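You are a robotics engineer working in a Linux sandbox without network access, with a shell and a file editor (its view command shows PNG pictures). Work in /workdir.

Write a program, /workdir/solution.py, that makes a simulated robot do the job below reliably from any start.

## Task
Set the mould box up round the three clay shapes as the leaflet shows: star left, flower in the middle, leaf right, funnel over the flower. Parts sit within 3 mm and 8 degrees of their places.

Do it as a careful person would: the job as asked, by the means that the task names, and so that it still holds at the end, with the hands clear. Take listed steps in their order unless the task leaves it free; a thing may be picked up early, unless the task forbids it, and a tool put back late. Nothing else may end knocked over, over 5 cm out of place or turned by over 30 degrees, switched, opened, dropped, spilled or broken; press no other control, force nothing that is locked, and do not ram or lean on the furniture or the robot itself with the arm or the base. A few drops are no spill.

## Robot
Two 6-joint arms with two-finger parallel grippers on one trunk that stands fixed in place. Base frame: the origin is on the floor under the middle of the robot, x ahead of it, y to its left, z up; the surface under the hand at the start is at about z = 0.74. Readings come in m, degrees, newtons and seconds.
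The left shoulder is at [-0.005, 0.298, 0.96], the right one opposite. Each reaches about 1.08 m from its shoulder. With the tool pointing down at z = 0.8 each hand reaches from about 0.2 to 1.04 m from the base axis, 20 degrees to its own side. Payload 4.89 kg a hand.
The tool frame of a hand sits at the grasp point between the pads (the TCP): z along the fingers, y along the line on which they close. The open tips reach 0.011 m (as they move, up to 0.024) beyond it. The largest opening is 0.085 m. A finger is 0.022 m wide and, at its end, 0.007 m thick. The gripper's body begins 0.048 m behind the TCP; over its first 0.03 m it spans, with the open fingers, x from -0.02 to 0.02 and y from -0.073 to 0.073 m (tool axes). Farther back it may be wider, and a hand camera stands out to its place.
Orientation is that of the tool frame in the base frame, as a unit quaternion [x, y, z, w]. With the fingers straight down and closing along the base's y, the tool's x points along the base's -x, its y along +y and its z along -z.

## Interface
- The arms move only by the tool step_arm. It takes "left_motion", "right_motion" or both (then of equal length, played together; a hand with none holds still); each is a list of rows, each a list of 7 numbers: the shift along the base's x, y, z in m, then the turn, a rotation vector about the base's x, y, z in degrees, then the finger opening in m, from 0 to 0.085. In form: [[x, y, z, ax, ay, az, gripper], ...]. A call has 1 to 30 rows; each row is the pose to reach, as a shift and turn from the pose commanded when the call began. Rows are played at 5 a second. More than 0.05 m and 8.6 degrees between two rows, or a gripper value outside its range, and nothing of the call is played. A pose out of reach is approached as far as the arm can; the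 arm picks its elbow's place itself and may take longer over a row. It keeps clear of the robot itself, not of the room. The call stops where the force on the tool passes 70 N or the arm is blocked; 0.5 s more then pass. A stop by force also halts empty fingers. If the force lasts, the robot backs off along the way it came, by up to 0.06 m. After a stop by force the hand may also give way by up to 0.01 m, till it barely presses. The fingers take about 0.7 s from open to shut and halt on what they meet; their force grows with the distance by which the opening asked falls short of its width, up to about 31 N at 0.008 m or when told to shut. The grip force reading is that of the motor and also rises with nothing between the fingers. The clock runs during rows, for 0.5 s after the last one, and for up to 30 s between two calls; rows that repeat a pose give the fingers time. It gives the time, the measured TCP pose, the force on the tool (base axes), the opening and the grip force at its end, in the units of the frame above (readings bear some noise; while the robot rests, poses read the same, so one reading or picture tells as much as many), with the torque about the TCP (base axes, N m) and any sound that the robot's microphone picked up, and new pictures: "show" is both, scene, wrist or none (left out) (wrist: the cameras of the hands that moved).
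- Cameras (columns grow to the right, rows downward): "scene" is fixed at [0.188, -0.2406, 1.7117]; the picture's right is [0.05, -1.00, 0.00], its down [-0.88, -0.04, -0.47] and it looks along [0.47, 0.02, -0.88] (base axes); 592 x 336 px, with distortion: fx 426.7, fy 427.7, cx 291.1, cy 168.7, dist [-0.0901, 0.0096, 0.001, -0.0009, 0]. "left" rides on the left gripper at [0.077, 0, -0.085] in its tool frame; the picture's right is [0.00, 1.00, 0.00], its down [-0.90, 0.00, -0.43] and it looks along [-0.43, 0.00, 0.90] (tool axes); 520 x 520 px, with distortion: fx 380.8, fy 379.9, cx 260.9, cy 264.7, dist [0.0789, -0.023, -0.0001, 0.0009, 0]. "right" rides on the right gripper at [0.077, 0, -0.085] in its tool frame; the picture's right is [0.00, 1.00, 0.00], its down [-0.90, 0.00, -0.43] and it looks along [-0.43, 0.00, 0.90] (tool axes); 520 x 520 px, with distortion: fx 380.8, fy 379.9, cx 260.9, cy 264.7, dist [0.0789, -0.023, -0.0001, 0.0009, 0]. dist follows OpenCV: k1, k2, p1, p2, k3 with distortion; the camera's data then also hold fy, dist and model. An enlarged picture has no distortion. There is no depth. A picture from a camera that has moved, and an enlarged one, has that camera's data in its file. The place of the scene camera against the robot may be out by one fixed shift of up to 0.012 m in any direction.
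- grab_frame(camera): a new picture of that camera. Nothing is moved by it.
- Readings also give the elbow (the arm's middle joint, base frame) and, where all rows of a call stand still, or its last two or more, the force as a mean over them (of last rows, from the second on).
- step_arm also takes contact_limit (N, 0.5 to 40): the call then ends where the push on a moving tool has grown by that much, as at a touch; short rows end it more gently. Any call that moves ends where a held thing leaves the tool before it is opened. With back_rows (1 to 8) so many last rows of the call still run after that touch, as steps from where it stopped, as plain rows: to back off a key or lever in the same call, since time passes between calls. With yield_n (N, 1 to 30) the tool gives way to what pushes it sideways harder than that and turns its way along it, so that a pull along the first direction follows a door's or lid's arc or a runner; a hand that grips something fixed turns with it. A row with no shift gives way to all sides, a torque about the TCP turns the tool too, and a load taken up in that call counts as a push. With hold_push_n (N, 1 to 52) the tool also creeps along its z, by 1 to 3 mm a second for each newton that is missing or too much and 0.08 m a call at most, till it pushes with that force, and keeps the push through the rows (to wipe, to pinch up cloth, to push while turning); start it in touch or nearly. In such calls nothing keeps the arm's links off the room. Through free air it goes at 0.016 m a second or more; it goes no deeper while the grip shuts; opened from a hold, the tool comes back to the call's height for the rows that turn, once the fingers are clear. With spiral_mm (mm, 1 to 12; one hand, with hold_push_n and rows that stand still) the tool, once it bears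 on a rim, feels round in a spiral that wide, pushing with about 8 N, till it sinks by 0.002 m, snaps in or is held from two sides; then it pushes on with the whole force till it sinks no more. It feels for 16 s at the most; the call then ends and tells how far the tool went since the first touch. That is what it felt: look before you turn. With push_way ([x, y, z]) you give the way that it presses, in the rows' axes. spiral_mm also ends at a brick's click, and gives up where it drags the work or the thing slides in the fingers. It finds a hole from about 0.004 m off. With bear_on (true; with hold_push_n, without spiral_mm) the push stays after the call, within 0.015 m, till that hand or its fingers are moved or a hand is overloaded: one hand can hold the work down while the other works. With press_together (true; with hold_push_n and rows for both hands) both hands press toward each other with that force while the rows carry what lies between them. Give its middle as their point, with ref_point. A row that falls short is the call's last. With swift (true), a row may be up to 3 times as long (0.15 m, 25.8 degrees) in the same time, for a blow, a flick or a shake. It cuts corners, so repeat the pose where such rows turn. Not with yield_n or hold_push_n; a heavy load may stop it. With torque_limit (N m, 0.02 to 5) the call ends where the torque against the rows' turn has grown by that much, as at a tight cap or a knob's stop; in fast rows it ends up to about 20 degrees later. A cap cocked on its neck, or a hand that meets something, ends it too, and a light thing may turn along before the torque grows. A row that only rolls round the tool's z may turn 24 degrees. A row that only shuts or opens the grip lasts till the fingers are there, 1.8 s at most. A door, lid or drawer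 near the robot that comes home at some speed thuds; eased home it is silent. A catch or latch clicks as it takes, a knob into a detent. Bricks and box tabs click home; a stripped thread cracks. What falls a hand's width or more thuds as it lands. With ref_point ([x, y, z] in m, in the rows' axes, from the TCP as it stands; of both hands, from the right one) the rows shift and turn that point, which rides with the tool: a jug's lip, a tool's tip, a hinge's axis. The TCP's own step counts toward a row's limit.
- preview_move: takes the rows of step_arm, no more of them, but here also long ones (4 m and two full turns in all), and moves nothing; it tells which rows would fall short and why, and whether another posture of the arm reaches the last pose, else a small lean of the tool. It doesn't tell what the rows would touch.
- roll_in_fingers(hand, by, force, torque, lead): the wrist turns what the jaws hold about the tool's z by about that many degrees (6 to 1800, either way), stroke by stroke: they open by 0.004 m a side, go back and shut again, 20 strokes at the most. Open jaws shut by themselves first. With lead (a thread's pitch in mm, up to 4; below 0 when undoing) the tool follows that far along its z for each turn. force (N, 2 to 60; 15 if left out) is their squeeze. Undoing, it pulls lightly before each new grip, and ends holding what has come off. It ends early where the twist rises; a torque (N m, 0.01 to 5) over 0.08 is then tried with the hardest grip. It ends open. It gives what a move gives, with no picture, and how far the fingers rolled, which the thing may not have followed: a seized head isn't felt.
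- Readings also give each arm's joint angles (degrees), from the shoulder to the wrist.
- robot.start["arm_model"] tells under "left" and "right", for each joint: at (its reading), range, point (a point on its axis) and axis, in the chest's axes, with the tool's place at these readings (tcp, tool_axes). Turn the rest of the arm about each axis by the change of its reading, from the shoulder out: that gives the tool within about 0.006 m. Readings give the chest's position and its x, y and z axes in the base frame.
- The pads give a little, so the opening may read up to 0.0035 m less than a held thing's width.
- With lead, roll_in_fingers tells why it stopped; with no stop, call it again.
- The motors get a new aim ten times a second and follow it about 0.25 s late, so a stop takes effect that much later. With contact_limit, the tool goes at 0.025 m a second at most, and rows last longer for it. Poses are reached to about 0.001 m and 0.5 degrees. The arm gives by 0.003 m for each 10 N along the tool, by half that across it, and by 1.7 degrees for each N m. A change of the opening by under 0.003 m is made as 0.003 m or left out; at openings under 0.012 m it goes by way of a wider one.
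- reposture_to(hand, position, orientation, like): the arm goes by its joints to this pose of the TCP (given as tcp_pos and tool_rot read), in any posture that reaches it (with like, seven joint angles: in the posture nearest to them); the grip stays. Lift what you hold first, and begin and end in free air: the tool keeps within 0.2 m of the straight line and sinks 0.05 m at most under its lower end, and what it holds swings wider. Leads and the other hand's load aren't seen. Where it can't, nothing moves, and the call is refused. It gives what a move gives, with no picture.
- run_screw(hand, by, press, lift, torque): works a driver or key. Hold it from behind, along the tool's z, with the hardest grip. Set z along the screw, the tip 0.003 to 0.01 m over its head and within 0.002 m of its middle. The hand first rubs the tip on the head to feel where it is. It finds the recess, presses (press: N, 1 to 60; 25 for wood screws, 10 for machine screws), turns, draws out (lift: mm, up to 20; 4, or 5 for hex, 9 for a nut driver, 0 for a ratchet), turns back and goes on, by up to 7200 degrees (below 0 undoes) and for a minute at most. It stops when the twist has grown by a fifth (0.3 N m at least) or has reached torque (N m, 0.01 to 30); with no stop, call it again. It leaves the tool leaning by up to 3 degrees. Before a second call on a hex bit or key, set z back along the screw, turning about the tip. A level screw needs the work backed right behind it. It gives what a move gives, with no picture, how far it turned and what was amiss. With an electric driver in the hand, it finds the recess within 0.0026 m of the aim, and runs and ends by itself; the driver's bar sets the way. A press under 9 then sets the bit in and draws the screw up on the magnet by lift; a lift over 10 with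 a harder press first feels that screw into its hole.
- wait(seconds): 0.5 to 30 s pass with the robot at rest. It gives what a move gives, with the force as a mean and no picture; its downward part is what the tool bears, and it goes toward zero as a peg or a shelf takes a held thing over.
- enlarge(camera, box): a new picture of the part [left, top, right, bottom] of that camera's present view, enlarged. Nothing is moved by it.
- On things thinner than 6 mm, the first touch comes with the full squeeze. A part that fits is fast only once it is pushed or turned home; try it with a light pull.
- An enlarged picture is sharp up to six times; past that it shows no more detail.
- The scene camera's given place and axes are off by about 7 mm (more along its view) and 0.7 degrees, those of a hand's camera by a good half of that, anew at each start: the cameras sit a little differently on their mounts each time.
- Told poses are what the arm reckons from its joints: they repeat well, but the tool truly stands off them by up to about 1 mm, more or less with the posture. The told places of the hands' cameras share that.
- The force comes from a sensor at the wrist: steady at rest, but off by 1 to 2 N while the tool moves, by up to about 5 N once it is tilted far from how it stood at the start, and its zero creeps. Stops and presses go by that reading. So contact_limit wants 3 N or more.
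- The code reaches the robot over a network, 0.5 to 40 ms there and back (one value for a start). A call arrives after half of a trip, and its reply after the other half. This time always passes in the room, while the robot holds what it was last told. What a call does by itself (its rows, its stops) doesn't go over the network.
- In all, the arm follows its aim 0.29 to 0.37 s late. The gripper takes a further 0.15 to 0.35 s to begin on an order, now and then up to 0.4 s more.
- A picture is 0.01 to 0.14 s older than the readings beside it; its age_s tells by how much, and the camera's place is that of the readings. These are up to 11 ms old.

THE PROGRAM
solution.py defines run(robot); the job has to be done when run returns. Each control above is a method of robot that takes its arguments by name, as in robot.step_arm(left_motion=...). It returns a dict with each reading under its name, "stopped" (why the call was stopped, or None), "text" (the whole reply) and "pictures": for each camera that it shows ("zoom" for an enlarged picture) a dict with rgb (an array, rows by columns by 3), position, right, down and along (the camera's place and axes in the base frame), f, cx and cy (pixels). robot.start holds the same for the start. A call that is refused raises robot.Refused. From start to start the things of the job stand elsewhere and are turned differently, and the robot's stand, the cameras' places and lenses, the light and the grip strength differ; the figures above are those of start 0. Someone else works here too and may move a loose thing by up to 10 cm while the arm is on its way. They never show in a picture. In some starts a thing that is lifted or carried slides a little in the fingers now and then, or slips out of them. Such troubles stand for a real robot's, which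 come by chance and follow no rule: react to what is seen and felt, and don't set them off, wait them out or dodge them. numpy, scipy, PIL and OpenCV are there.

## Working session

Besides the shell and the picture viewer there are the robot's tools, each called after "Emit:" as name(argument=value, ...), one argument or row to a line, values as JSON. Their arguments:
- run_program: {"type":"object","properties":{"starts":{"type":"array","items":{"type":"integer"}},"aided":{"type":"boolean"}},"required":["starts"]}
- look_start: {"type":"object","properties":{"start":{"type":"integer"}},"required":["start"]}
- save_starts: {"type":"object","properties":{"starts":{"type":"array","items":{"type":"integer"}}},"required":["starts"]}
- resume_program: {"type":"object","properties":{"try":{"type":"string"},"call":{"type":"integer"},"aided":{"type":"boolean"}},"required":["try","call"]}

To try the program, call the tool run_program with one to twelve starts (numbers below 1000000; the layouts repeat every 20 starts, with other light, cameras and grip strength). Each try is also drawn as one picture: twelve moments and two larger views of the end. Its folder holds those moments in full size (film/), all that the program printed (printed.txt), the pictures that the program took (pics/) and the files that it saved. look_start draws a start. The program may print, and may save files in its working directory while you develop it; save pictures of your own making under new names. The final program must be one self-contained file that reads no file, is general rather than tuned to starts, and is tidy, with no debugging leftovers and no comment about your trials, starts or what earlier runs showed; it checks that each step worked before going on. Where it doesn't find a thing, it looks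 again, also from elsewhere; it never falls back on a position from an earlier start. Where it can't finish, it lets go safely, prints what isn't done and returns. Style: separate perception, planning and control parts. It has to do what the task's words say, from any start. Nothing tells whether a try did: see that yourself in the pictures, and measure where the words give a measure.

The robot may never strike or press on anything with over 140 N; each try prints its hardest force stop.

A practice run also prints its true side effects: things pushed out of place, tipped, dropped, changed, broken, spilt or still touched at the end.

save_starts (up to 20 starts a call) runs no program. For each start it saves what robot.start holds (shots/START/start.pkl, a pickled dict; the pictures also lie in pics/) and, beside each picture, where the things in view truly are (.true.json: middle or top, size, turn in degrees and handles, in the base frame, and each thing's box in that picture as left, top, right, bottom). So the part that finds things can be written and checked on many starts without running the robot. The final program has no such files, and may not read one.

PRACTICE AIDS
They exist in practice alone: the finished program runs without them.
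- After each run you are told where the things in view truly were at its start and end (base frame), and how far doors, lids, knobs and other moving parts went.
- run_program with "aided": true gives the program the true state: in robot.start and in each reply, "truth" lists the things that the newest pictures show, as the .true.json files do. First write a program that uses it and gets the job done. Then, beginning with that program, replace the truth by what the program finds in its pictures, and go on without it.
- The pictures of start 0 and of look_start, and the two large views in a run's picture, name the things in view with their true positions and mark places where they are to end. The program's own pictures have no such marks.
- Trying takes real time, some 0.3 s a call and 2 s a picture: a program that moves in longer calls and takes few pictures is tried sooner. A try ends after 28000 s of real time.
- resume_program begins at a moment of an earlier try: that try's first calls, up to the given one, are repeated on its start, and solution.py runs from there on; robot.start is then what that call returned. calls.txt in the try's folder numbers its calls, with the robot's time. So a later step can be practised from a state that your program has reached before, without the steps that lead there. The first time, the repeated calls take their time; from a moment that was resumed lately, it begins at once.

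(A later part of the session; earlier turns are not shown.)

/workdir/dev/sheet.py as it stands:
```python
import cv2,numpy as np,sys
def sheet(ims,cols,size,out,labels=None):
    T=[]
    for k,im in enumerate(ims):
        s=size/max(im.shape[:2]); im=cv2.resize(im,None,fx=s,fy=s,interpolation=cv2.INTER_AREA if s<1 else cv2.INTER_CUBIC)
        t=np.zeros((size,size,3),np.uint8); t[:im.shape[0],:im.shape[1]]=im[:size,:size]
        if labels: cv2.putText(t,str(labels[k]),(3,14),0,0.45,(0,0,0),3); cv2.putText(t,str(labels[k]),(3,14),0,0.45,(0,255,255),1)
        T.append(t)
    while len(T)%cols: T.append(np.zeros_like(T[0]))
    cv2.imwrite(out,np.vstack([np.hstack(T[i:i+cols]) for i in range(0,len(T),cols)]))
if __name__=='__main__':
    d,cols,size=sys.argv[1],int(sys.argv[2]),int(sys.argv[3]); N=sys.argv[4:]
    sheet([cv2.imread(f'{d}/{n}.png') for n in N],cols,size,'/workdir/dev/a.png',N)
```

```bash
cd /workdir; cat src/02_kit.py
```

```text
# =============================================================================================
# Models of the kit. Sizes are in mm. The base's frame lies in the middle of its top, with x
# from the FRONT label to the back and y to the left; every part's z is up once it is in place.
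# =============================================================================================

HALF_TURNS = (0, 180)
SOCKET_Y = {"star": 42, "flower": 0, "leaf": -42}
HOLES = ((-26, -21), (26, 21))
WALL_X, WALL_Y, GROOVE_DEPTH, WALL_HEIGHT = 40.5, 68, 12, 52
BASE_HEIGHT, BOARD_HEIGHT = 22 * MM, 12 * MM


class Site:
    """A place to grip a part: the jaws close along the axis and must cover some of each patch."""

    def __init__(self, axis, width, patches, cost=0.0):
        self.axis, self.width, self.cost = np.asarray(axis, float), width * MM, cost
        self.patches = [np.asarray(patch, float) * MM for patch in patches]


@dataclass(eq=False)
class Kind:
    """A sort of part: its looks, the ways to grip it, and where it goes on the base."""
    name: str
    colour: str
    solid: Solid
    turns: tuple                # turns about z (degrees) that leave it the same
    sites: list
    places: list                # poses in the base's frame
    entry: float                # how far it sinks from meeting its seat to sitting in it
    look_alikes: tuple = ()     # turns about z that change nothing but the way its peg lies


def place(x, y, z=0.0, yaw=0.0):
    return flat_pose(x * MM, y * MM, z * MM, yaw)


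def patch(xs, ys, zs):
    """Points 1 mm apart over a line or a face, given by a value or a (low, high) pair per axis."""
    spans = [np.arange(span[0] + 0.5, span[1]) if np.ndim(span) else [span] for span in (xs, ys, zs)]
    return np.array(list(itertools.product(*spans)), float)


def rim_site(heading, width, ridges, heights, cost=0.0):
    """A level grip on upright ridges that lie the given distances beside the part's axis."""
    frame = spin("z", heading)
    return Site(frame[:, 0], width, [patch(0, ridge, heights) @ frame.T for ridge in ridges], cost)


PEG = loft((rectangle(-4.85, 4.85, -1.85, 1.85), -10), (rectangle(-6, 6, -3, 3), -8.5), (rectangle(-6, 6, -3, 3), 1))
PEG_SOLID = Solid([PEG], 1 * MM)


def face_site(heading, radii, sides):
    """A grip on a shape's top and bottom, out at its rim."""
    frame = spin("z", heading)
    return Site(UP, 13, [patch(radii, side, 6.5) @ frame.T for side in sides], 0.3)


def clay_shape(name, colour, outlines, thickness, ornament, sites, look_alikes):
    pieces = [loft((outline, 6.55 - thickness / 2), (outline, 6.55 + thickness / 2)) for outline in outlines]
    on_peg = [rim_site(90, 6, (-4, 4), (-9, 0)), rim_site(0, 12, (-2, 2), (-9, 0), 1.0)]
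    return Kind(name, colour, Solid(pieces + [ornament, PEG], 1.2 * MM), HALF_TURNS, sites + on_peg,
                [place(0, SOCKET_Y[name])], 10.3 * MM, look_alikes)


RIM = (1, 12)
BOSS = turned((5.9, 11.9), (5, 14.9), (2.5, 15.8))


def make_star():
    ray = np.array([[0, 0], [9.05, -5.22], [16.9, 0], [9.05, 5.22]])
    rays = [ray @ spin("z", 60 * k)[:2, :2].T for k in range(6)]
    sites = [rim_site(30 + 60 * k, 30.2, (-8.6, 8.6), RIM) for k in range(3)]
    sites += [rim_site(60 * k, 34.6, (0,), RIM, 2.5) for k in range(3)]
    sites += [face_site(60 * k, (10, 16), (0,)) for k in range(6)]
    return clay_shape("star", "pale", rays, 11.3, BOSS, sites, (60, 120))


def make_flower():
    petals = [circle(5.7, 10.8 * spin("z", 30 + 60 * k)[:2, 0], 18) for k in range(6)]
    sites = [rim_site(60 * k, 30.2, (-5.4, 5.4), RIM) for k in range(3)]
    sites += [rim_site(30 + 60 * k, 33, (0,), RIM, 1.5) for k in range(3)]
    sites += [face_site(60 * k, (9, 15), (-5, 5)) for k in range(6)]
    return clay_shape("flower", "brown", petals + [circle(10.8, corners=6)], 11.4, BOSS, sites, (60, 120))


def make_leaf():
    along = np.linspace(-21, 21, 15)[:-1]
    arc = np.c_[along, 11.78 - np.sqrt(24.08 ** 2 - along ** 2)]
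    rib = loft((circle(1, corners=12) * [12.2, 2.9], 12.7), (circle(1, corners=12) * [11.5, 1.25], 14.85))
    sites = [rim_site(90, 25, (0,), RIM), rim_site(0, 42, (0,), RIM, 2.5)]
    sites += [face_site(heading, (7, 12), (-3, 3)) for heading in (90, 270)]
    sites += [face_site(heading, (14, 20), (0,)) for heading in (0, 180)]
    return clay_shape("leaf", "pale", [np.vstack([arc, -arc])], 12.65, rib, sites, ())


def make_stud():
    pieces = [turned((6.4, 0), (6.4, 10.1), (4.5, 14.1)), turned((1.2, -10), (2.6, -8), (2.6, 0), corners=16)]
    sites = [rim_site(heading, width, (0,), heights) for heading in range(0, 180, 30)
             for width, heights in ((12.8, (0, 10)), (5.2, (-8, 0)))]
    return Kind("stud", "pink", Solid(pieces, 0.8 * MM), tuple(range(0, 360, 15)), sites,
                [place(*hole) for hole in HOLES], 10 * MM)


def make_wall(name, length, places, entry):
    half = length / 2
    sheet = loft((rectangle(-half + 1, half - 1, -2, 2), 0), (rectangle(-half, half, -3, 3), 2),
                 (rectangle(-half, half, -3, 3), WALL_HEIGHT))
    sites = [Site((0, 1, 0), 6, [patch(x + side, 0, (WALL_HEIGHT - 16, WALL_HEIGHT)) for side in (-7, 7)], abs(x) / 15)
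             for x in (0, -20, 20)]
    sites += [Site(UP, WALL_HEIGHT, [patch(x + side, (-3, 3), WALL_HEIGHT / 2) for side in (-6, 6)], abs(x) / 30)
              for x in (0, -25, 25)]
    sites += [Site((0, 1, 0), 6, [patch(side, 0, (0, 16)) for side in (-7, 7)])]
    return Kind(name, "blue", Solid([sheet], 2 * MM), HALF_TURNS, sites, places, entry)


def make_clip():
    out, slot, end = 8.8, 3.5, 24.1
    pieces = [block(-out, end, -out, out, 12, 17.8), block(-out, out, -out, end, 12, 17.8),
              block(-out, end, -out, -slot, 0, 17.8), block(-out, -slot, -out, end, 0, 17.8),
              block(slot, end, slot, out, 0, 17.8), block(slot, out, slot, end, 0, 17.8)]
    z = WALL_HEIGHT - GROOVE_DEPTH - 12
    corners = ((-1, -1, 0), (1, 1, 180), (1, -1, 90), (-1, 1, 270))
    middle = (end - out) / 2
    sites = [Site((0, 1, 0), 2 * out, [patch(along, 0, (6, 18)) for along in (15, 22)]),
             Site((1, 0, 0), 2 * out, [patch(0, along, (6, 18)) for along in (15, 22)]),
             Site((1, 0, 0), end + out, [patch(middle, side, (9, 18)) for side in (-6, 6)], 0.5),
             Site((0, 1, 0), end + out, [patch(side, middle, (9, 18)) for side in (-6, 6)], 0.5),
             Site(UP, 18, [patch((12, 24), side, 9) for side in (-6, 6)]),
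             Site(UP, 18, [patch(side, (12, 24), 9) for side in (-6, 6)])]
    return Kind("clip", "orange", Solid(pieces), (0,), sites,
                [place(x * WALL_X, y * WALL_Y, z, yaw) for x, y, yaw in corners], 12 * MM)


def make_bridge():
    pieces = [block(-51, 51, -12, 12, 8, 14), block(-37, 37, -12, 12, 0, 14), block(44, 51, -12, 12, 0, 14),
              block(-51, -44, -12, 12, 0, 14), turned((9.4, 14), (23, 32), (23, 42), corners=36)]
    sites = [rim_site(heading, 46, (0,), (32, 42)) for heading in range(0, 180, 30)]
    sites += [Site((0, 1, 0), 24, [patch(x + side, 0, (0, 14)) for side in (-6, 6)], 1.5) for x in (-40, 0, 40)]
    return Kind("bridge", "pale", Solid(pieces, 2 * MM, drawn=[(circle(21.3, corners=36), 42)]), HALF_TURNS,
                sites, [place(0, 0, WALL_HEIGHT - GROOVE_DEPTH - 8)], 8 * MM)


@functools.lru_cache(maxsize=4)
def make_mould(seated):
    """The base with the parts that sit on it, given as (kind, index of the place) pairs."""
    x, y = WALL_X + 3.35, WALL_Y + 3.35
    pieces = [block(-67, 67, -95, 95, -22, -GROOVE_DEPTH), block(6.65 - x, x - 6.65, 6.65 - y, y - 6.65, -22, 0),
              block(x, 67, -95, 95, -22, 0), block(-67, -x, -95, 95, -22, 0),
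              block(-67, 67, y, 95, -22, 0), block(-67, 67, -95, -y, -22, 0)]
    pieces += [apply(kind.places[seat], piece) for kind, seat in seated for piece in kind.solid.lofts]
    drawn = [rectangle(-6.4, 6.4, at - 3.4, at + 3.4) for at in SOCKET_Y.values()]
    drawn += [circle(2.8, hole, 12) for hole in HOLES] + [LABEL]
    return Solid(pieces, 2.5 * MM, drawn=[(outline, 0) for outline in drawn])


LABEL = rectangle(-62.2, -50, -30.2, 30.2)
LABEL_SOLID = Solid([loft((LABEL, -1), (LABEL, 0))], 10 * MM)
BASE = make_mould(())
STUD, STAR, FLOWER, LEAF, CLIP, BRIDGE = make_stud(), make_star(), make_flower(), make_leaf(), make_clip(), make_bridge()
LONG_WALL = make_wall("long wall", 142, [place(x, 0, -GROOVE_DEPTH, 90) for x in (WALL_X, -WALL_X)], GROOVE_DEPTH * MM)
SHORT_WALL = make_wall("short wall", 74, [place(0, y, -GROOVE_DEPTH) for y in (WALL_Y, -WALL_Y)], WALL_HEIGHT * MM)
SHAPES, WALLS = (STAR, FLOWER, LEAF), (LONG_WALL, SHORT_WALL)
LEAFLET_STEPS = ((STUD,), SHAPES, (LONG_WALL,), (SHORT_WALL,), (CLIP,), (BRIDGE,))
KINDS = [kind for step in LEAFLET_STEPS for kind in step]

# The kit's wooden board, in a frame in the middle of its top: the plate, the holders for the shapes
# and the studs and the rack for the walls. The room behind it, where the leaflet leans, is kept out of.
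BOARD = Solid([block(-150, 150, -380, 380, -12, 0), block(-130, -80, -285, -115, 0, 12),
               block(-125, -95, -50, 50, 0, 12), block(-105, 100, 190, 250, 0, 14)], 4 * MM)
SHAPE_SLOTS = [place(-105, y, 12) for y in (-140, -200, -260)]
RACK_SLOTS = [place(x, 220, 3, 90) for x in (-85, -30, 25, 80)]
TABLE = Solid([block(-600, 400, -900, 900, -60, -12)], 200 * MM)
BEHIND_BOARD = Solid([loft((rectangle(166, 500, -450, 450), -12), (rectangle(325, 500, -450, 450), 260))], 10 * MM)
UNKNOWN_PARTS = Solid([block(-300, 160, -450, 450, -12, 45), block(-110, 110, -110, 300, -12, 65)], 200 * MM)
```

```bash
cd /workdir; grep -H "left the tool\|has left" runs/*/log.txt | cut -c1-170; ls runs/*/log.txt | wc -l; cat src/09_paths.py
```

```text
runs/012_start13/log.txt:[383s cpu107] STOPPED stopped in row 9 (left hand): the held thing left the tool; the commanded pose is now the measured one call 162
runs/012_start13/log.txt:[383s cpu107] TROUBLE in advance/mount/hand_over the flower has left the left hand
runs/013_start14/log.txt:[364s cpu54] STOPPED stopped in row 19 (right hand): the held thing left the tool; the commanded pose is now the measured one call 167
runs/013_start14/log.txt:[364s cpu54] TROUBLE in advance/mount/insert the flower has left the right hand
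runs/014_start22/log.txt:[204s cpu40] STOPPED stopped in row 13 (left hand): the held thing left the tool; the commanded pose is now the measured one call 84
runs/014_start22/log.txt:[204s cpu40] TROUBLE in advance/mount/insert the stud has left the left hand
runs/014_start22/log.txt:[306s cpu52] STOPPED stopped in row 14 (left hand): the held thing left the tool; the commanded pose is now the measured one call 122
runs/014_start22/log.txt:[306s cpu52] TROUBLE in advance/mount/hand_over the stud has left the left hand
45
# =============================================================================================
# Planning: clearance, paths and viewpoints
# =============================================================================================

TRAVEL_GAP = 14 * MM


class Trouble(Exception):
    """A step did not work; the message tells what was seen or felt."""


class Obstacles:
    """Solids to keep clear of, and balls that cover the other arm."""

    def __init__(self, solids, balls=()):
        self.balls, self.items = np.reshape(balls, (-1, 3)), []
        for solid, pose in solids:
            corners = apply(pose, solid.corners)
            self.items.append((solid, inverse(pose), apply(pose, solid.points), corners.min(0), corners.max(0)))

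    def gap(self, solid, pose, limit):
        """The least distance between the solid in that pose and the obstacles, up to the limit."""
        def within(points, low, high):
            return points[np.all((points > low - limit) & (points < high + limit), axis=1)]

        points, back, gap = apply(pose, solid.points), inverse(pose), limit
        low, high = points.min(0), points.max(0)
        for other, other_back, other_points, other_low, other_high in self.items:
            if np.all(other_low < high + limit) and np.all(other_high > low - limit):
                for body, to_body, near in ((other, other_back, within(points, other_low, other_high)),
                                            (solid, back, within(other_points, low, high))):
                    gap = min(gap, body.depth(apply(to_body, near)).min()) if len(near) else gap
        if len(self.balls):
            gap = min(gap, solid.depth(apply(back, self.balls)).min() - LINK_RADIUS)
        return gap

    def point_gaps(self, points, limit):
        """The distance of each point from the solids, up to the limit."""
        gaps = np.full(points.shape[:-1], limit)
        for solid, back, _, low, high in self.items:
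            near = np.all((points > low - limit) & (points < high + limit), axis=-1)
            if near.any():
                gaps[near] = np.minimum(gaps[near], solid.depth(apply(back, points[near])))
        return gaps

    def arm_is_clear(self, kinematics, joints):
        balls = kinematics.link_balls(joints)
        apart = np.linalg.norm(balls[:, None] - self.balls, axis=2).min(initial=np.inf) > 2 * LINK_RADIUS
        return apart and all(solid.depth(apply(back, balls)).min() > LINK_RADIUS for solid, back, *_ in self.items)

    def joints_for(self, kinematics, pose, seed=None):
        """Joint angles that reach the pose with the arm clear, or None."""
        joints = kinematics.inverse(pose, seed)
        return joints if joints is not None and self.arm_is_clear(kinematics, joints) else None


def backed_off(tool, length):
    return tool @ flat_pose(0, 0, -length)


def plan_travel(hand, goal, obstacles):
    """Waypoints that rise as far as is needed, cross over, and come down to the goal."""
    kinematics, start = hand.kinematics, hand.aim
    bodies = [(gripper_at(hand.opening), np.eye(4))] + ([(hand.load.kind.solid, hand.held)] if hand.load else [])

    def crossing(ends, first, last, straight):
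        count = int(np.ceil(max(distance(*ends) / 0.025, np.abs(last - first).max() / 8, 1)))
        path, joints = [], first
        for share in np.linspace(0, 1, count + 1):
            blend = first + share * (last - first)
            pose = kinematics.forward(blend)[0]
            if straight:
                pose = rigid(pose[:3, :3], between(*ends, share)[:3, 3])
            before, joints = joints, obstacles.joints_for(kinematics, pose, blend)
            if joints is None or np.abs(joints - before)[:5].max() > 20:
                return None
            if any(obstacles.gap(solid, pose @ offset, TRAVEL_GAP) < TRAVEL_GAP for solid, offset in bodies):
                return None
            path.append(pose)
        return path[1:-1]

    for straight in (True, False):
        for level in min(start[2, 3], goal[2, 3]) + np.arange(0, 0.4, 0.015):
            ends = [shifted(pose, UP * max(0, level - pose[2, 3])) for pose in (start, goal)]
            first, last = kinematics.inverse(ends[0], hand.joints), kinematics.inverse(ends[1])
            if first is not None and last is not None:
                path = crossing(ends, first, last, straight)
                if path is not None:
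                    rises, sinks = (distance(end, pose) > 1 * MM for end, pose in zip(ends, (start, goal)))
                    return [ends[0]] * 2 * rises + path + [ends[1]] * 2 * sinks + [goal]
    raise Trouble(f"no clear path for the {hand.side} hand to {goal[:3, 3].round(3)}")


def view_direction(heading, slant):
    return spin("z", heading) @ spin("y", -slant) @ -UP


def view_pose(camera, point, span, heading, slant):
    """The tool pose that looks at the point from span away, slant degrees off the vertical."""
    along = camera.mount[:3, 2]
    rotation = spin("z", heading) @ spin("y", np.degrees(np.arctan2(-along[0], along[2])) - slant) @ TOOL_DOWN
    return rigid(rotation, point - rotation @ (span * along + camera.mount[:3, 3]))


def plan_view(hand, obstacles, point, span, heading, slants, targets=(), hiders=(), earlier=()):
    """The pose nearest to the wished heading and first slant from which the hand sees most of the
    target points, and from another side than the earlier pictures; None if there is none."""
    options = []
    for turn, (rank, slant) in itertools.product(range(-180, 180, 20), enumerate(slants)):
        direction = view_direction(heading + turn, slant)
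        alike = max([direction @ unit(point - picture.pose[:3, 3]) for picture in earlier] + [0.78])
        covered = hidden(np.reshape(targets, (-1, 3)), point - span * direction, hiders)
        cost = abs(turn) / 120 + 0.3 * rank + 12 * (alike - 0.78) + 8 * covered.sum() / max(len(covered), 1)
        options += [(cost + extra, span * factor, heading + turn, slant) for factor, extra in ((1, 0), (1.25, 0.7))]
    for _, *view in sorted(options):
        pose = view_pose(hand.camera, point, *view)
        if obstacles.gap(gripper_at(hand.opening), pose, TRAVEL_GAP) >= TRAVEL_GAP:
            if obstacles.joints_for(hand.kinematics, pose) is not None:
                return pose
    return None
```

```bash
cd /workdir; cat src/01_geometry.py src/03_robot_model.py
```

```text
# =============================================================================================
# Geometry: rigid motions and solids made of convex pieces
# =============================================================================================

MM = 0.001
UP = np.array([0.0, 0.0, 1.0])


def rigid(rotation=None, shift=(0, 0, 0)):
    pose = np.eye(4)
    if rotation is not None:
        pose[:3, :3] = rotation
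    pose[:3, 3] = shift
    return pose


def spin(axis, degrees):
    """Rotation matrix about an axis, given as 'x', 'y', 'z' or a unit vector."""
    axis = np.eye(3)["xyz".index(axis)] if isinstance(axis, str) else np.asarray(axis, float)
    return cv2.Rodrigues(axis * np.radians(degrees))[0]


def flat_pose(x, y, z, yaw=0.0):
    return rigid(spin("z", yaw), (x, y, z))


def inverse(pose):
    return rigid(pose[:3, :3].T, -pose[:3, :3].T @ pose[:3, 3])


def apply(pose, points):
    return np.asarray(points) @ pose[:3, :3].T + pose[:3, 3]


def shifted(pose, shift):
    return rigid(pose[:3, :3], pose[:3, 3] + shift)


def nudged(pose, twist):
    """The pose moved by twist[:3] and turned about its own origin by twist[3:] (radians)."""
    return rigid(cv2.Rodrigues(np.asarray(twist[3:], float))[0] @ pose[:3, :3], pose[:3, 3] + twist[:3])


def turn_between(first, second):
    """Rotation vector (degrees) that takes the first pose's axes to the second's."""
    return Rotation.from_matrix(second[:3, :3] @ first[:3, :3].T).as_rotvec(degrees=True)


def angle_between(first, second):
    cosine = (np.sum(first[:3, :3] * second[:3, :3]) - 1) / 2
    return float(np.degrees(np.arccos(np.clip(cosine, -1, 1))))


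def distance(first, second):
    return float(np.linalg.norm(first[:3, 3] - second[:3, 3]))


def tilt_of(pose):
    return float(np.degrees(np.arccos(np.clip(pose[2, 2], -1, 1))))


def yaw_of(pose):
    return float(np.degrees(np.arctan2(pose[1, 0], pose[0, 0])))


def with_level_x(pose):
    """The pose turned about its own z so that its x is level."""
    return pose @ flat_pose(0, 0, 0, np.degrees(np.arctan2(-pose[2, 0], pose[2, 1])))


def unit(vectors):
    vectors = np.asarray(vectors, float)
    return vectors / np.maximum(np.linalg.norm(vectors, axis=-1, keepdims=True), 1e-12)


def between(first, second, share):
    """The pose that share of the way along the straight path between two poses."""
    twist = np.r_[second[:3, 3] - first[:3, 3], np.radians(turn_between(first, second))]
    return nudged(first, twist * share)


def circle(radius, centre=(0, 0), corners=24):
    angle = 2 * np.pi * np.arange(corners) / corners
    return np.asarray(centre) + radius * np.stack([np.cos(angle), np.sin(angle)], 1)


def rectangle(x0, x1, y0, y1):
    return np.array([[x0, y0], [x1, y0], [x1, y1], [x0, y1]], float)


def loft(*levels):
    """A convex piece through anticlockwise outlines, each given as (outline, height) in mm."""
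    return np.array([np.c_[outline, np.full(len(outline), z)] for outline, z in levels]) * MM


def block(x0, x1, y0, y1, z0, z1):
    return loft((rectangle(x0, x1, y0, y1), z0), (rectangle(x0, x1, y0, y1), z1))


def turned(*profile, centre=(0, 0), corners=24):
    """A convex body of revolution through (radius, height) pairs in mm."""
    return loft(*[(circle(radius, centre, corners), z) for radius, z in profile])


def faces_and_edges(rings):
    """Face planes (normal, offset) and edges (start, end, normal, normal) of a lofted piece."""
    ahead = np.roll(rings, -1, axis=1)
    sides = unit(np.cross(ahead[:-1] - rings[:-1], rings[1:] - rings[:-1]))
    caps = np.broadcast_to(UP, rings[:1].shape)
    bands = np.concatenate([-caps, sides, caps])
    planes = np.vstack([np.c_[sides.reshape(-1, 3), np.sum(sides * rings[:-1], -1).ravel()],
                        np.r_[-UP, -rings[0, 0, 2]], np.r_[UP, rings[-1, 0, 2]]])
    level = np.stack([rings, ahead, bands[:-1], bands[1:]], 2).reshape(-1, 4, 3)
    rising = np.stack([rings[:-1], rings[1:], np.roll(sides, 1, axis=1), sides], 2).reshape(-1, 4, 3)
    return planes, np.concatenate([level, rising])


class Solid:
    """A union of convex pieces, with points along its edges for matching against pictures."""

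    def __init__(self, pieces, spacing=1.5 * MM, drawn=()):
        self.lofts, self.pieces = pieces, [piece.reshape(-1, 3) for piece in pieces]
        self.corners = np.vstack(self.pieces)
        self.centre = (self.corners.min(0) + self.corners.max(0)) / 2
        self.radius = float(np.linalg.norm(self.corners - self.centre, axis=1).max())
        planes, edges = zip(*map(faces_and_edges, pieces))
        self.starts = np.cumsum([0] + [len(p) for p in planes[:-1]])
        self.planes = np.vstack(planes)
        self.points, self.tangents, self.left, self.right = self._edge_points(np.concatenate(edges), spacing, drawn)
        self.sharp = np.sum(self.left * self.right, 1) < np.cos(np.radians(40))

    def _edge_points(self, edges, spacing, drawn):
        """Samples the edges that lie on the outside, and outlines drawn on upward faces."""
        def sample(edges):
            counts = np.maximum(1, np.round(np.linalg.norm(edges[:, 1] - edges[:, 0], axis=1) / spacing)).astype(int)
            share = np.concatenate([(np.arange(n) + 0.5) / n for n in counts])[:, None]
            start, end, left, right = np.repeat(edges, counts, 0).transpose(1, 0, 2)
            return start + share * (end - start), unit(end - start), left, right

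        points, tangents, left, right = sample(edges)
        outside = np.ones(len(points), bool)
        for face, other in ((left, right), (right, left)):
            along_face = -unit(other - face * np.sum(face * other, 1, keepdims=True))
            outside &= self.depth(points + 0.05 * MM * (face + along_face)) > 0
        found = [values[outside] for values in (points, tangents, left, right)]
        for outline in drawn:
            ring = loft(outline)[0]
            up = np.broadcast_to(UP, ring.shape)
            extra = sample(np.stack([ring, np.roll(ring, -1, 0), up, -up], 1))
            found = [np.vstack(pair) for pair in zip(found, extra)]
        return found

    def depth(self, points):
        """Distance of points from the surface (at most the true one), negative inside."""
        heights = points @ self.planes[:, :3].T - self.planes[:, 3]
        return np.maximum.reduceat(heights, self.starts, axis=-1).min(-1)

    def hides(self, points, eye, margin=-0.2 * MM):
        """Which points the solid, grown by margin, hides from the eye (all in its own frame)."""
        heights = points @ self.planes[:, :3].T - self.planes[:, 3] - margin
        slopes = (eye - points) @ self.planes[:, :3].T
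        slopes[np.abs(slopes) < 1e-9] = 1e-9
        crossing = -heights / slopes
        enter = np.maximum.reduceat(np.where(slopes < 0, crossing, 0.0), self.starts, axis=1)
        leave = np.minimum.reduceat(np.where(slopes > 0, crossing, 1.0), self.starts, axis=1)
        return (np.maximum(enter, 0) < np.minimum(leave, 1)).any(1)

    def visible_edges(self, eye):
        """Indices of the edge points seen from the eye, and which of them lie on a contour."""
        rays = eye - self.points
        left, right = np.sum(rays * self.left, 1) > 0, np.sum(rays * self.right, 1) > 0
        index = np.flatnonzero((left != right) | (left & self.sharp))
        index = index[~self.hides(self.points[index], eye)]
        return index, (left != right)[index]
# =============================================================================================
# Models of the robot: gripper shape and arm kinematics
# =============================================================================================

WIDEST = 0.085
PAD_HALF_WIDTH = 11 * MM
PAD_LENGTH = 37.5 * MM
TOOL_DOWN = np.diag([-1.0, 1.0, -1.0])


def tip_reach(opening):
    """How far the fingertips reach beyond the TCP; the linkage swings them out as they close."""
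    return np.sqrt(0.0575 ** 2 - (opening / 2 - 0.0057) ** 2) - 0.033


def pad_pieces(opening_mm, thickness):
    """The two pads, whose tips have rounded corners."""
    half, tip = opening_mm / 2, tip_reach(opening_mm * MM) / MM
    outline = [(11, tip - 37.5)] + [(6 + 5 * np.cos(a), tip - 5 + 5 * np.sin(a)) for a in np.radians([0, 30, 60, 90])]
    return [loft(*[(rectangle(-x, x, *sorted((side * half, side * (half + thickness)))), z) for x, z in outline])
            for side in (1, -1)]


@functools.lru_cache(maxsize=None)
def gripper_solid(opening_mm, fingers_only=False):
    """The gripper with its camera, in the tool frame; all but the fingers a little oversize."""
    half, tip = opening_mm / 2, tip_reach(opening_mm * MM) / MM
    pieces = pad_pieces(opening_mm, 7)
    for side in (1, -1):
        def finger(x, y0, y1, z0, z1):
            return block(-x, x, *sorted((side * y0, side * y1)), z0, z1)
        pieces += [finger(7.5, half + 6.5, half + 13.5, tip - 40, tip - 5.5),
                   finger(14, half + 1, half + 32, tip - 56, tip - 36),
                   finger(19.5, 8, max(half + 33, 62), -95, tip - 50)]
    if not fingers_only:
        pieces += [block(-22, 22, -40, 40, -100, -47), turned((46, -165), (46, -86), corners=12),
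                   block(40, 107, -21, 21, -126, -78), block(-62, -30, -21, 21, -122, -70)]
    return Solid(pieces, spacing=3 * MM)


def gripper_at(opening, fingers_only=False):
    return gripper_solid(int(round(opening / MM)), fingers_only)


OPEN_PADS = Solid(pad_pieces(85.2, 6.6), spacing=1 * MM)


class Kinematics:
    """Forward and inverse kinematics of one arm, kept to the posture that it starts in."""

    def __init__(self, start, side):
        model = start["arm_model"][side]
        self.used = [i for i, axis in enumerate(model["axis"]) if any(axis)]
        chest = rigid(np.array(start["chest axes"], float).T, start["chest position"])
        self.rest = np.array(model["at"], float)[self.used]
        self.points = apply(chest, np.array(model["point"], float)[self.used])
        self.axes = unit(np.array(model["axis"], float)[self.used] @ chest[:3, :3].T)
        self.tool = chest @ rigid(Rotation.from_matrix(np.array(model["tool_axes"]).T).as_matrix(), model["tcp"])
        self.low, self.high = (np.array(model["range"], float)[self.used] + [4, -4]).T
        self.low[2] = max(self.low[2], 12)                                 # elbow not stretched
        self.low[4], self.high[4] = 18, min(self.high[4], 162)             # wrist not singular

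    def forward(self, joints):
        """The tool's pose, and a point on and the direction of each joint's axis."""
        motion, points, axes = np.eye(4), [], []
        for point, axis, angle in zip(self.points, self.axes, joints - self.rest):
            points.append(apply(motion, point))
            axes.append(motion[:3, :3] @ axis)
            rotation = spin(axis, angle)
            motion = motion @ rigid(rotation, point - rotation @ point)
        return motion @ self.tool, np.array(points), np.array(axes)

    def inverse(self, goal, seed=None):
        """Joint angles that reach the pose within their ranges, or None."""
        joints = np.array(self.rest if seed is None else seed, float)
        for _ in range(40):
            pose, points, axes = self.forward(joints)
            error = np.r_[goal[:3, 3] - pose[:3, 3], 0.3 * cv2.Rodrigues(goal[:3, :3] @ pose[:3, :3].T)[0].ravel()]
            if np.linalg.norm(error) < 0.2 * MM and angle_between(pose, goal) < 1:
                joints[5] = (joints[5] + 180) % 360 - 180
                return joints if np.all((joints >= self.low) & (joints <= self.high)) else None
            jacobian = np.c_[np.cross(axes, pose[:3, 3] - points), 0.3 * axes].T
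            step = np.degrees(np.linalg.solve(jacobian.T @ jacobian + 1e-5 * np.eye(6), jacobian.T @ error))
            joints += step * min(1.0, 25 / (np.abs(step[:5]).max() + 1e-9))
            joints[:5] = np.clip(joints[:5], self.low[:5] - 3, self.high[:5] + 3)
        return None

    def link_balls(self, joints):
        """Centres of balls of LINK_RADIUS that cover the forearm and the wrist."""
        pose, points, axes = self.forward(joints)
        elbow, wrist = points[2], points[3]
        chain = [elbow + share * (wrist - elbow) for share in np.linspace(0, 1, 6)]
        return np.array(chain + [points[4], points[5], points[5] + 0.06 * pose[:3, 2]])


LINK_RADIUS = 0.07
```

```bash
cd /workdir/dev; cat p1.py; cat rec.py; cat env.py; nproc; free -g | head -2
```

```text
from rec import *
def desc(r,part): return r and f"cost {r.cost:.1f} {r.picker.side[0]}{'>'+r.placer.side[0] if r.meeting is not None else ''} w{r.pick_grip.width*1e3:.0f}/{r.place_grip.width*1e3:.0f} gc{r.pick_grip.cost:.1f}/{r.place_grip.cost:.1f} tilt {180-tilt_of(part.pose@r.pick_grip.tool):.0f}/{180-tilt_of(r.target@r.place_grip.tool):.0f}"
if __name__=='__main__':
  for i in map(int,sys.argv[2:]):
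    R=rec(sys.argv[1],i); sc=scene_of(R['P'][-1]); H=hands_of(R); sc.move_base(sc.base); print('== start',i)
    for step in LEAFLET_STEPS:
        for part in [p for p in sc.parts if p.kind in step and p.seat is None and (p.kind in SHAPES or not os.environ.get("SH"))]:
            t=time.time(); r=TransferPlanner(sc,part,H).cheapest(); t=time.time()-t
            if r is None or r.cost>2.6 or t>3 or i==5: print(f'{part.kind.name:10s} t{tilt_of(part.pose):3.0f} {t:4.1f}s',desc(r,part))
            part.seat=r.seat if r else sc.free_seats(part.kind)[0]; part.pose=sc.base@part.kind.places[part.seat]
from env import *
SOL={k.name:k.solid for k in KINDS}; SOL.update(base=BASE,board=BOARD,peg=PEG_SOLID)
def rec(run,i):
    f=sorted(glob.glob(f'/workdir/runs/{run}_start{i}/rec.pkl'))[-1]; R=pickle.load(open(f,'rb'))
    cams={s:Camera(R['start'],s) for s in('left','right')}
    for s in cams: cams[s].mount=R['mounts'][s]
    P=[]
    if 'pics' not in R:
        R['pics']=[]; g=open(f.replace('rec.pkl','pics.pkl'),'rb')
        while g.peek(1): R['pics'].append(pickle.load(g))
    for n,o in enumerate(R['pics']):
        p=Picture.__new__(Picture); p.camera=cams[o['side']]; p.opening=o['opening']; p.tool=o['tool']; p.f=o['f']; p.centre=o['centre']
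        p.rgb=cv2.imdecode(o['jpg'],1); p.size=np.array(p.rgb.shape[1::-1]); p._blurred={}; p.o=o; p.n=n; P.append(p)
    R['P']=P; R['cams']=cams; R['log']=open(f.replace('rec.pkl','log.txt')).read(); return R
def scene_of(p):
    s=p.o['scene']; sc=Scene(s['board'].copy(),s['base'].copy(),[Solid([q.reshape(3,-1,3) for q in h],10*MM) for h in s.get('clutter',[])])
    sc.parts=[Part(KN[n],q.copy(),seat) for n,q,seat in s['parts']]; return sc
def show_fits(R,ks,out='a.png',size=330,cols=4,crop=True):
    ims=[];lab=[]
    for k in ks:
        n,pics,p0,p1=R['fits'][k]
        for j in pics[:4]:
            p=R['P'][j]; c=apply(p1,SOL[n].centre); h=int(max(40,(SOL[n].radius+.012)/p.pixel_size(c))); u=p.project(c)
            if crop and h<200:
                q=Picture.__new__(Picture); q.__dict__.update(p.__dict__); z=size/(2*h); M=np.array([[z,0,-z*(u[0]-h)],[0,z,-z*(u[1]-h)]])
                q.rgb=cv2.warpAffine(p.rgb,M,(size,size),flags=cv2.INTER_CUBIC); q.f=p.f*z; q.centre=(p.centre-(u-h))*z; q.size=np.array([size,size]); q._blurred={}
                ims.append(overlay(q,[(SOL[n],p1)],scale=.8))
            else: ims.append(overlay(p,[(SOL[n],p1)]))
            lab.append(f'fit{k} {n} p{j}')
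    return ims,lab
class FakeRobot:
    def __init__(s,start): s.start=start
def hands_of(R):
    hs=[Hand(FakeRobot(R['start']),s) for s in('left','right')]
    for h in hs: h.camera=R['cams'][h.side]
    return hs
import glob, pickle, sys, time, os
os.environ.setdefault('OMP_NUM_THREADS','1'); os.environ.setdefault('OPENBLAS_NUM_THREADS','1')
_src=''.join(open(f).read()+'\n\n' for f in sorted(glob.glob('/workdir/src/*.py')))
open('/tmp/_all.py','w').write(_src)
exec(compile(_src,'/tmp/_all.py','exec'))
from sheet import sheet
np.set_printoptions(suppress=True,linewidth=200,precision=3)
def load(i):
    f=sorted(glob.glob(f'/workdir/runs/*_start{i}/data.pkl'))[-1]; D=pickle.load(open(f,'rb'))
    cams={s:Camera(D['start'],s) for s in('left','right')}; P=[]
    for o in D['pics']:
        d=dict(o['data'],rgb=cv2.imdecode(o['data']['rgb'],1)); p=Picture(d,cams[o['side']],o['tcp'],o['width']); p.name=o['name']; p.side=o['side']; p.truth=o['truth']; P.append(p)
    D['cams']=cams; D['P']=P; return D
def bgr(p): return p.rgb[:,:,::-1].copy()
STARTS=[0,1,2,3,4,6,9,10,11,12,13,15,16,19]
def calib(D,verbose=False):
    B=flat_pose(*D['B']); out={}
    for s,c in D['cams'].items():
        f=calibrate(c,shifted(B,[.003,-.002,.002]),[p for p in D['P'] if p.name=='calib' and p.side==s],[p for p in D['P'] if p.name=='tile' and p.side==s][-1]); out[s]=f
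        if verbose: print(s,((f.pose[:3,3]-D['B'])*1e3).round(2),round(yaw_of(f.pose),2),round(f.support,2),((c.mount-c.told_mount)[:3,3]*1e3).round(1),turn_between(c.told_mount,c.mount).round(2),end=' | ')
    if verbose: print()
    return out
def overlay(p,items,hiders=(),scale=1):
    im=bgr(p)
    for solid,pose in items:
        e=Edges(solid,pose,p,hiders,MM)
        for u,b in zip(e.pixels,e.borne_out()): cv2.circle(im,tuple(np.round(u*16).astype(int).tolist()),int(20*scale),(0,255,0) if b>.5 else (0,0,255),-1,cv2.LINE_AA,4)
    return im
KN={k.name:k for k in KINDS}
def groups(D):
    P=[p for p in D['P'] if p.name.startswith('close') and 'wall' not in p.name]; out=[]
    for p in P:
        n=p.name.split()[-1]; ts=[t for t in p.truth if n in t['name']]
        if not ts:
            if out and out[-1][0]==n: out[-1][2].append(p)
            continue
        t=min(ts,key=lambda t:np.linalg.norm(p.project(np.array(t['centre']))-260))
        if out and out[-1][0]==n and out[-1][1]['centre']==t['centre']: out[-1][2].append(p)
        else: out.append((n,t,[p]))
    return out
2
               total        used        free      shared  buff/cache   available
Mem:               3           0           3           0           0           3
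```

```bash
cd /workdir; cat src/07_colours.py src/04_pictures.py src/00_head.py
```

```text
# =============================================================================================
# Perception: finding things by their colours
# =============================================================================================

TABLE_HEIGHT = 0.74
CELL = 2 * MM


def outline_mask(picture, solid, pose, grow=0):
    """The pixels that a solid covers, grown or shrunk by so many pixels."""
    mask = np.zeros(picture.rgb.shape[:2], np.uint8)
    for piece in solid.pieces:
        corners = apply(pose, piece)
        corners = corners[apply(inverse(picture.pose), corners)[:, 2] > 0.01]
        if len(corners) > 2:
            cv2.fillConvexPoly(mask, cv2.convexHull(np.round(picture.project(corners)).astype(np.int32)), 1)
    return (cv2.dilate if grow > 0 else cv2.erode)(mask, np.ones((2 * abs(grow) + 1,) * 2, np.uint8)) > 0


class Colours:
    """The colours of a picture as warmth (red over blue), greenness and brightness."""

    def __init__(self, picture):
        self.picture = picture
        red, green, blue = np.log(np.moveaxis(picture.blurred(0.7), -1, 0) + 8.0)
        self.warmth, self.greenness = red - blue, green - (red + blue) / 2
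        self.value = picture.blurred(0.7).max(-1)
        small = cv2.resize(self.value.astype(np.uint8), None, fx=0.25, fy=0.25, interpolation=cv2.INTER_AREA)
        self.ground = cv2.resize(cv2.medianBlur(small, 25), tuple(picture.size)).astype(np.float32)
        self.free = ~outline_mask(picture, gripper_at(picture.opening, fingers_only=True), picture.tool, 4)
        self.wood = (self.warmth > 0.3) & (self.warmth < 0.8) & (self.greenness > 0) & (self.greenness < 0.15)
        self.white = (np.abs(self.warmth) < 0.27) & (self.value > 1.25 * self.ground)
        self.cloth = (self.warmth > 0.6) & (self.greenness > 0.25)

    def of_part(self, colour, board, base):
        """Which pixels have that colour of the parts."""
        warmth, greenness, value = self.warmth, self.greenness, self.value
        if colour == "blue":
            return (warmth < -0.17) & (greenness > 0.015) & (value > 1.05 * np.minimum(self.ground, 90))
        if colour == "pink":
            return (greenness < -0.07) & (warmth < 0.5) & (value > 90)
        if colour == "brown":
            return (warmth > 0.5) & (greenness < -0.04 * warmth)
        if colour == "orange":
            sides = (warmth > 0.66) & (warmth + value / 250 > 1.55) & (greenness > -0.03) & (greenness < 0.25)
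            sides = cv2.morphologyEx(sides.astype(np.uint8), cv2.MORPH_OPEN, np.ones((3, 3), np.uint8))
            beside = cv2.distanceTransform(1 - sides, cv2.DIST_L2, 3) < 25 * MM / self.picture.pixel_size(board[:3, 3])
            return (sides > 0) | (beside & (value > 1.2 * self.ground) & (warmth > 0.05))   # the tops glare
        on_base = outline_mask(self.picture, BASE, base, 3)
        on_wood = outline_mask(self.picture, BOARD, board, -3) & ~on_base
        ground = self.ground.copy()
        grey = np.abs(warmth) < 0.27
        for region in (on_base, ~on_base & ~on_wood):
            if (region & grey & self.free).any():
                ground[region] = np.minimum(ground[region], 1.3 * np.median(value[region & grey & self.free]))
        return grey & (warmth > -0.05) & (np.abs(greenness) < 0.07) & (value > np.where(on_wood, 70, 1.22 * ground))


colours_of = functools.lru_cache(maxsize=12)(Colours)


class Plan:
    """A level grid on which pictures vote for what lies in each cell."""

    def __init__(self, frame, x0, x1, y0, y1):
        cells = np.stack(np.meshgrid(np.arange(x0, x1, CELL), np.arange(y0, y1, CELL), [0.0], indexing="ij"), -1)
        self.points = apply(frame, cells[:, :, 0])

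    def votes(self, pictures, shown, usable=None, lift=0.0):
        """The share of the pictures that see a cell which show the mask there, and their number."""
        ayes, voters = np.zeros((2,) + self.points.shape[:2], np.float32)
        for picture, mask, free in zip(pictures, shown, usable or [colours_of(each).free for each in pictures]):
            pixels = picture.project(self.points + lift * UP)
            sees = sample(free.astype(np.float32), pixels) * picture.holds(pixels, 8)
            ayes += sees * sample(mask.astype(np.float32), pixels)
            voters += sees
        return ayes / np.maximum(voters, 0.5), voters

    def patches(self, mask, thinnest):
        """The cells of each connected patch of the mask, largest first, without thin strands."""
        disc = cv2.getStructuringElement(cv2.MORPH_ELLIPSE, (int(thinnest / CELL) | 1,) * 2)
        count, labels = cv2.connectedComponents(cv2.morphologyEx(mask.astype(np.uint8), cv2.MORPH_OPEN, disc))
        return sorted((labels == k for k in range(1, count)), key=lambda cells: -cells.sum())

    def rectangle_round(self, cells):
        """The pose of the rectangle round the cells, with y along its length, and its two sizes."""
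        (x, y), sizes, yaw = cv2.minAreaRect(self.points[cells][:, :2].astype(np.float32) / MM)
        yaw += 90 * (sizes[0] > sizes[1])
        return flat_pose(x * MM, y * MM, self.points[0, 0, 2], (yaw + 90) % 180 - 90), np.sort(sizes) * MM


def find_board(pictures):
    """The board's pose, or None."""
    plan = Plan(flat_pose(0, 0, TABLE_HEIGHT + BOARD_HEIGHT), 0.2, 1.2, -0.8, 0.8)
    wood = plan.patches(plan.votes(pictures, [colours_of(each).wood for each in pictures])[0] > 0.45, 6 * MM)
    if not wood:
        return None
    board, sizes = plan.rectangle_round(np.any([cells for cells in wood if cells.sum() > wood[0].sum() / 8], 0))
    return board if np.abs(sizes - np.ptp(BOARD.corners, axis=0)[:2]).max() < 0.05 else None


def find_base(pictures, board):
    """The base's rough pose: a rectangle on the board that is not wood, with its label in front."""
    plan = Plan(shifted(board, BASE_HEIGHT * UP), -0.16, 0.16, -0.37, 0.37)
    other = plan.votes(pictures, [~colours_of(each).wood for each in pictures])[0]
    white = plan.votes(pictures, [colours_of(each).white for each in pictures])[0]
    for cells in plan.patches(other > 0.6, 70 * MM):
        pose, sizes = plan.rectangle_round(cells)
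        if np.abs(sizes - np.ptp(BASE.corners, axis=0)[:2]).max() < 0.035:
            x, y, _ = np.moveaxis(apply(inverse(pose), plan.points), -1, 0)
            front, back = (white[(np.abs(x - side * 0.056) < 0.012) & (np.abs(y) < 0.03)].mean() for side in (-1, 1))
            return pose @ flat_pose(0, 0, 0, 180 * (back > front + 0.1))
    return None


def find_clutter(pictures, board):
    """Heaps of cloth beside the board, as solids in the robot's frame."""
    plan = Plan(board, -0.4, 0.2, -0.75, 0.75)
    cloth = plan.votes(pictures, [colours_of(each).cloth for each in pictures])[0] > 0.55
    heaps = []
    for cells in plan.patches(cv2.morphologyEx(np.uint8(cloth), cv2.MORPH_CLOSE, np.ones((9, 9))), 25 * MM):
        foot = cv2.approxPolyDP(cv2.convexHull(plan.points[cells][:, :2].astype(np.float32) / MM), 4, True)[:, 0]
        floor = (board[2, 3] - BOARD_HEIGHT) / MM
        top = (foot + foot.mean(0)) / 2
        heaps.append(Solid([loft((foot, floor), (foot, floor + 25), (top, floor + 140))], 10 * MM))
    return heaps


def find_spots(colour, pictures, board, base, known):
    """Points where the pictures agree on a part's colour, apart from the known (solid, pose) pairs."""
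    shown = [colours_of(picture).of_part(colour, board, base) for picture in pictures]
    usable = [colours_of(picture).free & ~np.any([outline_mask(picture, *thing, grow=3) for thing in known], 0)
              for picture in pictures]
    plan = Plan(board, -0.4, 0.165, -0.5, 0.5)
    on_base = BASE.depth(apply(inverse(base), plan.points)) < 0.01
    lifts = np.array([0, 10, 20, 32, 46, 62]) * MM
    layers = []
    for lift, likelihood in zip(lifts, (1, 1, 0.9, on_base, on_base, on_base)):
        share, voters = plan.votes(pictures, shown, usable, lift)
        layers.append(likelihood * cv2.GaussianBlur(share * np.minimum(voters / 1.9, 1), (0, 0), 1.2))
    layers, spots = np.array(layers), []
    for cells in plan.patches(layers.max(0) > 0.45, 5 * MM):
        weights = np.maximum(layers[:, cells] - 0.6 * layers[:, cells].max(), 0) ** 2
        spots.append(weights.sum(0) @ plan.points[cells] / weights.sum() + UP * (weights.sum(1) @ lifts) / weights.sum())
    return spots
# =============================================================================================
# Perception: pictures
# =============================================================================================

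class Camera:
    """A hand camera: its lens, and its mount in the tool frame as told and as calibrated."""

    def __init__(self, start, side):
        data = start["pictures"][side]
        tool = rigid(Rotation.from_quat(start[side + "_tool_rot"]).as_matrix(), start[side + "_tcp_pos"])
        self.told_mount = inverse(tool) @ rigid(camera_axes(data), data["position"])
        self.mount = self.told_mount.copy()
        self.f, self.centre = data["f"], np.array([data["cx"], data["cy"]])
        self.size = np.array(data["rgb"].shape[1::-1])


def camera_axes(data):
    return Rotation.from_matrix(np.stack([data["right"], data["down"], data["along"]], 1)).as_matrix()


class Picture:
    """A hand-camera picture free of distortion, with the tool's pose when it was taken."""

    def __init__(self, data, camera, tcp, opening):
        self.camera, self.opening = camera, opening
        self.tool = rigid(camera_axes(data) @ camera.told_mount[:3, :3].T, tcp)
        self.f, self.centre = float(data["f"]), np.array([data["cx"], data["cy"]], float)
        self.rgb = np.asarray(data["rgb"], np.uint8)
        if data.get("dist") is not None:
            lens = np.array([[self.f, 0, self.centre[0]], [0, data.get("fy", self.f), self.centre[1]], [0, 0, 1]])
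            ideal = np.array([[self.f, 0, self.centre[0]], [0, self.f, self.centre[1]], [0, 0, 1]])
            maps = cv2.initUndistortRectifyMap(lens, np.asarray(data["dist"], float), None, ideal,
                                               self.rgb.shape[1::-1], cv2.CV_32FC1)
            self.rgb = cv2.remap(self.rgb, *maps, cv2.INTER_LINEAR, borderMode=cv2.BORDER_REPLICATE)
        self.size = np.array(self.rgb.shape[1::-1])

    @property
    def pose(self):
        return self.tool @ self.camera.mount

    def project(self, points):
        local = apply(inverse(self.pose), points)
        return local[..., :2] / np.maximum(local[..., 2:], 1e-3) * self.f + self.centre

    def rays(self, pixels):
        flat = (np.asarray(pixels, float) - self.centre) / self.f
        return np.concatenate([flat, np.ones_like(flat[..., :1])], -1) @ self.pose[:3, :3].T

    def on_level(self, pixels, z):
        """Where the pixels' rays meet the horizontal plane at height z."""
        eye, rays = self.pose[:3, 3], self.rays(pixels)
        return eye + rays * (z - eye[2]) / np.minimum(rays[..., 2:], -1e-3)

    def pixel_size(self, point):
        """The length that one pixel spans at that point."""
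        return max(apply(inverse(self.pose), point)[2], 0.02) / self.f

    def holds(self, pixels, border=3):
        return np.all((pixels >= border) & (pixels < self.size - border), axis=-1)

    def blurred(self, sigma):
        return blurred_picture(self, 2 ** (round(2 * np.log2(sigma)) / 2))

    def behind_fingers(self, points, margin=1.2 * MM):
        to_tool = inverse(self.tool)
        fingers = gripper_at(self.opening, fingers_only=True)
        return fingers.hides(apply(to_tool, points), self.camera.mount[:3, 3], margin)


@functools.lru_cache(maxsize=14)
def blurred_picture(picture, sigma):
    return cv2.GaussianBlur(picture.rgb.astype(np.float32), (0, 0), sigma)


def sample(image, pixels):
    pixels = np.asarray(pixels, np.float32)
    grid = pixels.reshape(len(pixels), -1, 2)
    values = cv2.remap(image, grid[..., 0], grid[..., 1], cv2.INTER_LINEAR, borderMode=cv2.BORDER_REPLICATE)
    return values.reshape(pixels.shape[:-1] + image.shape[2:])
"""Sets the mould box up round the three clay shapes, in the order of the leaflet.

Perception finds the parts by colour and measures them by matching the edges of their models to
hand-camera pictures. Planning picks grips that are clear of everything both where a part lies
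and where it goes, and passes a part from hand to hand where it has to be turned over. Control
moves the arms and lowers each part into its place by touch.
"""
import collections
import functools
import itertools
from dataclasses import dataclass, field

import cv2
import numpy as np
from scipy.sparse import csr_matrix
from scipy.spatial.transform import Rotation
```

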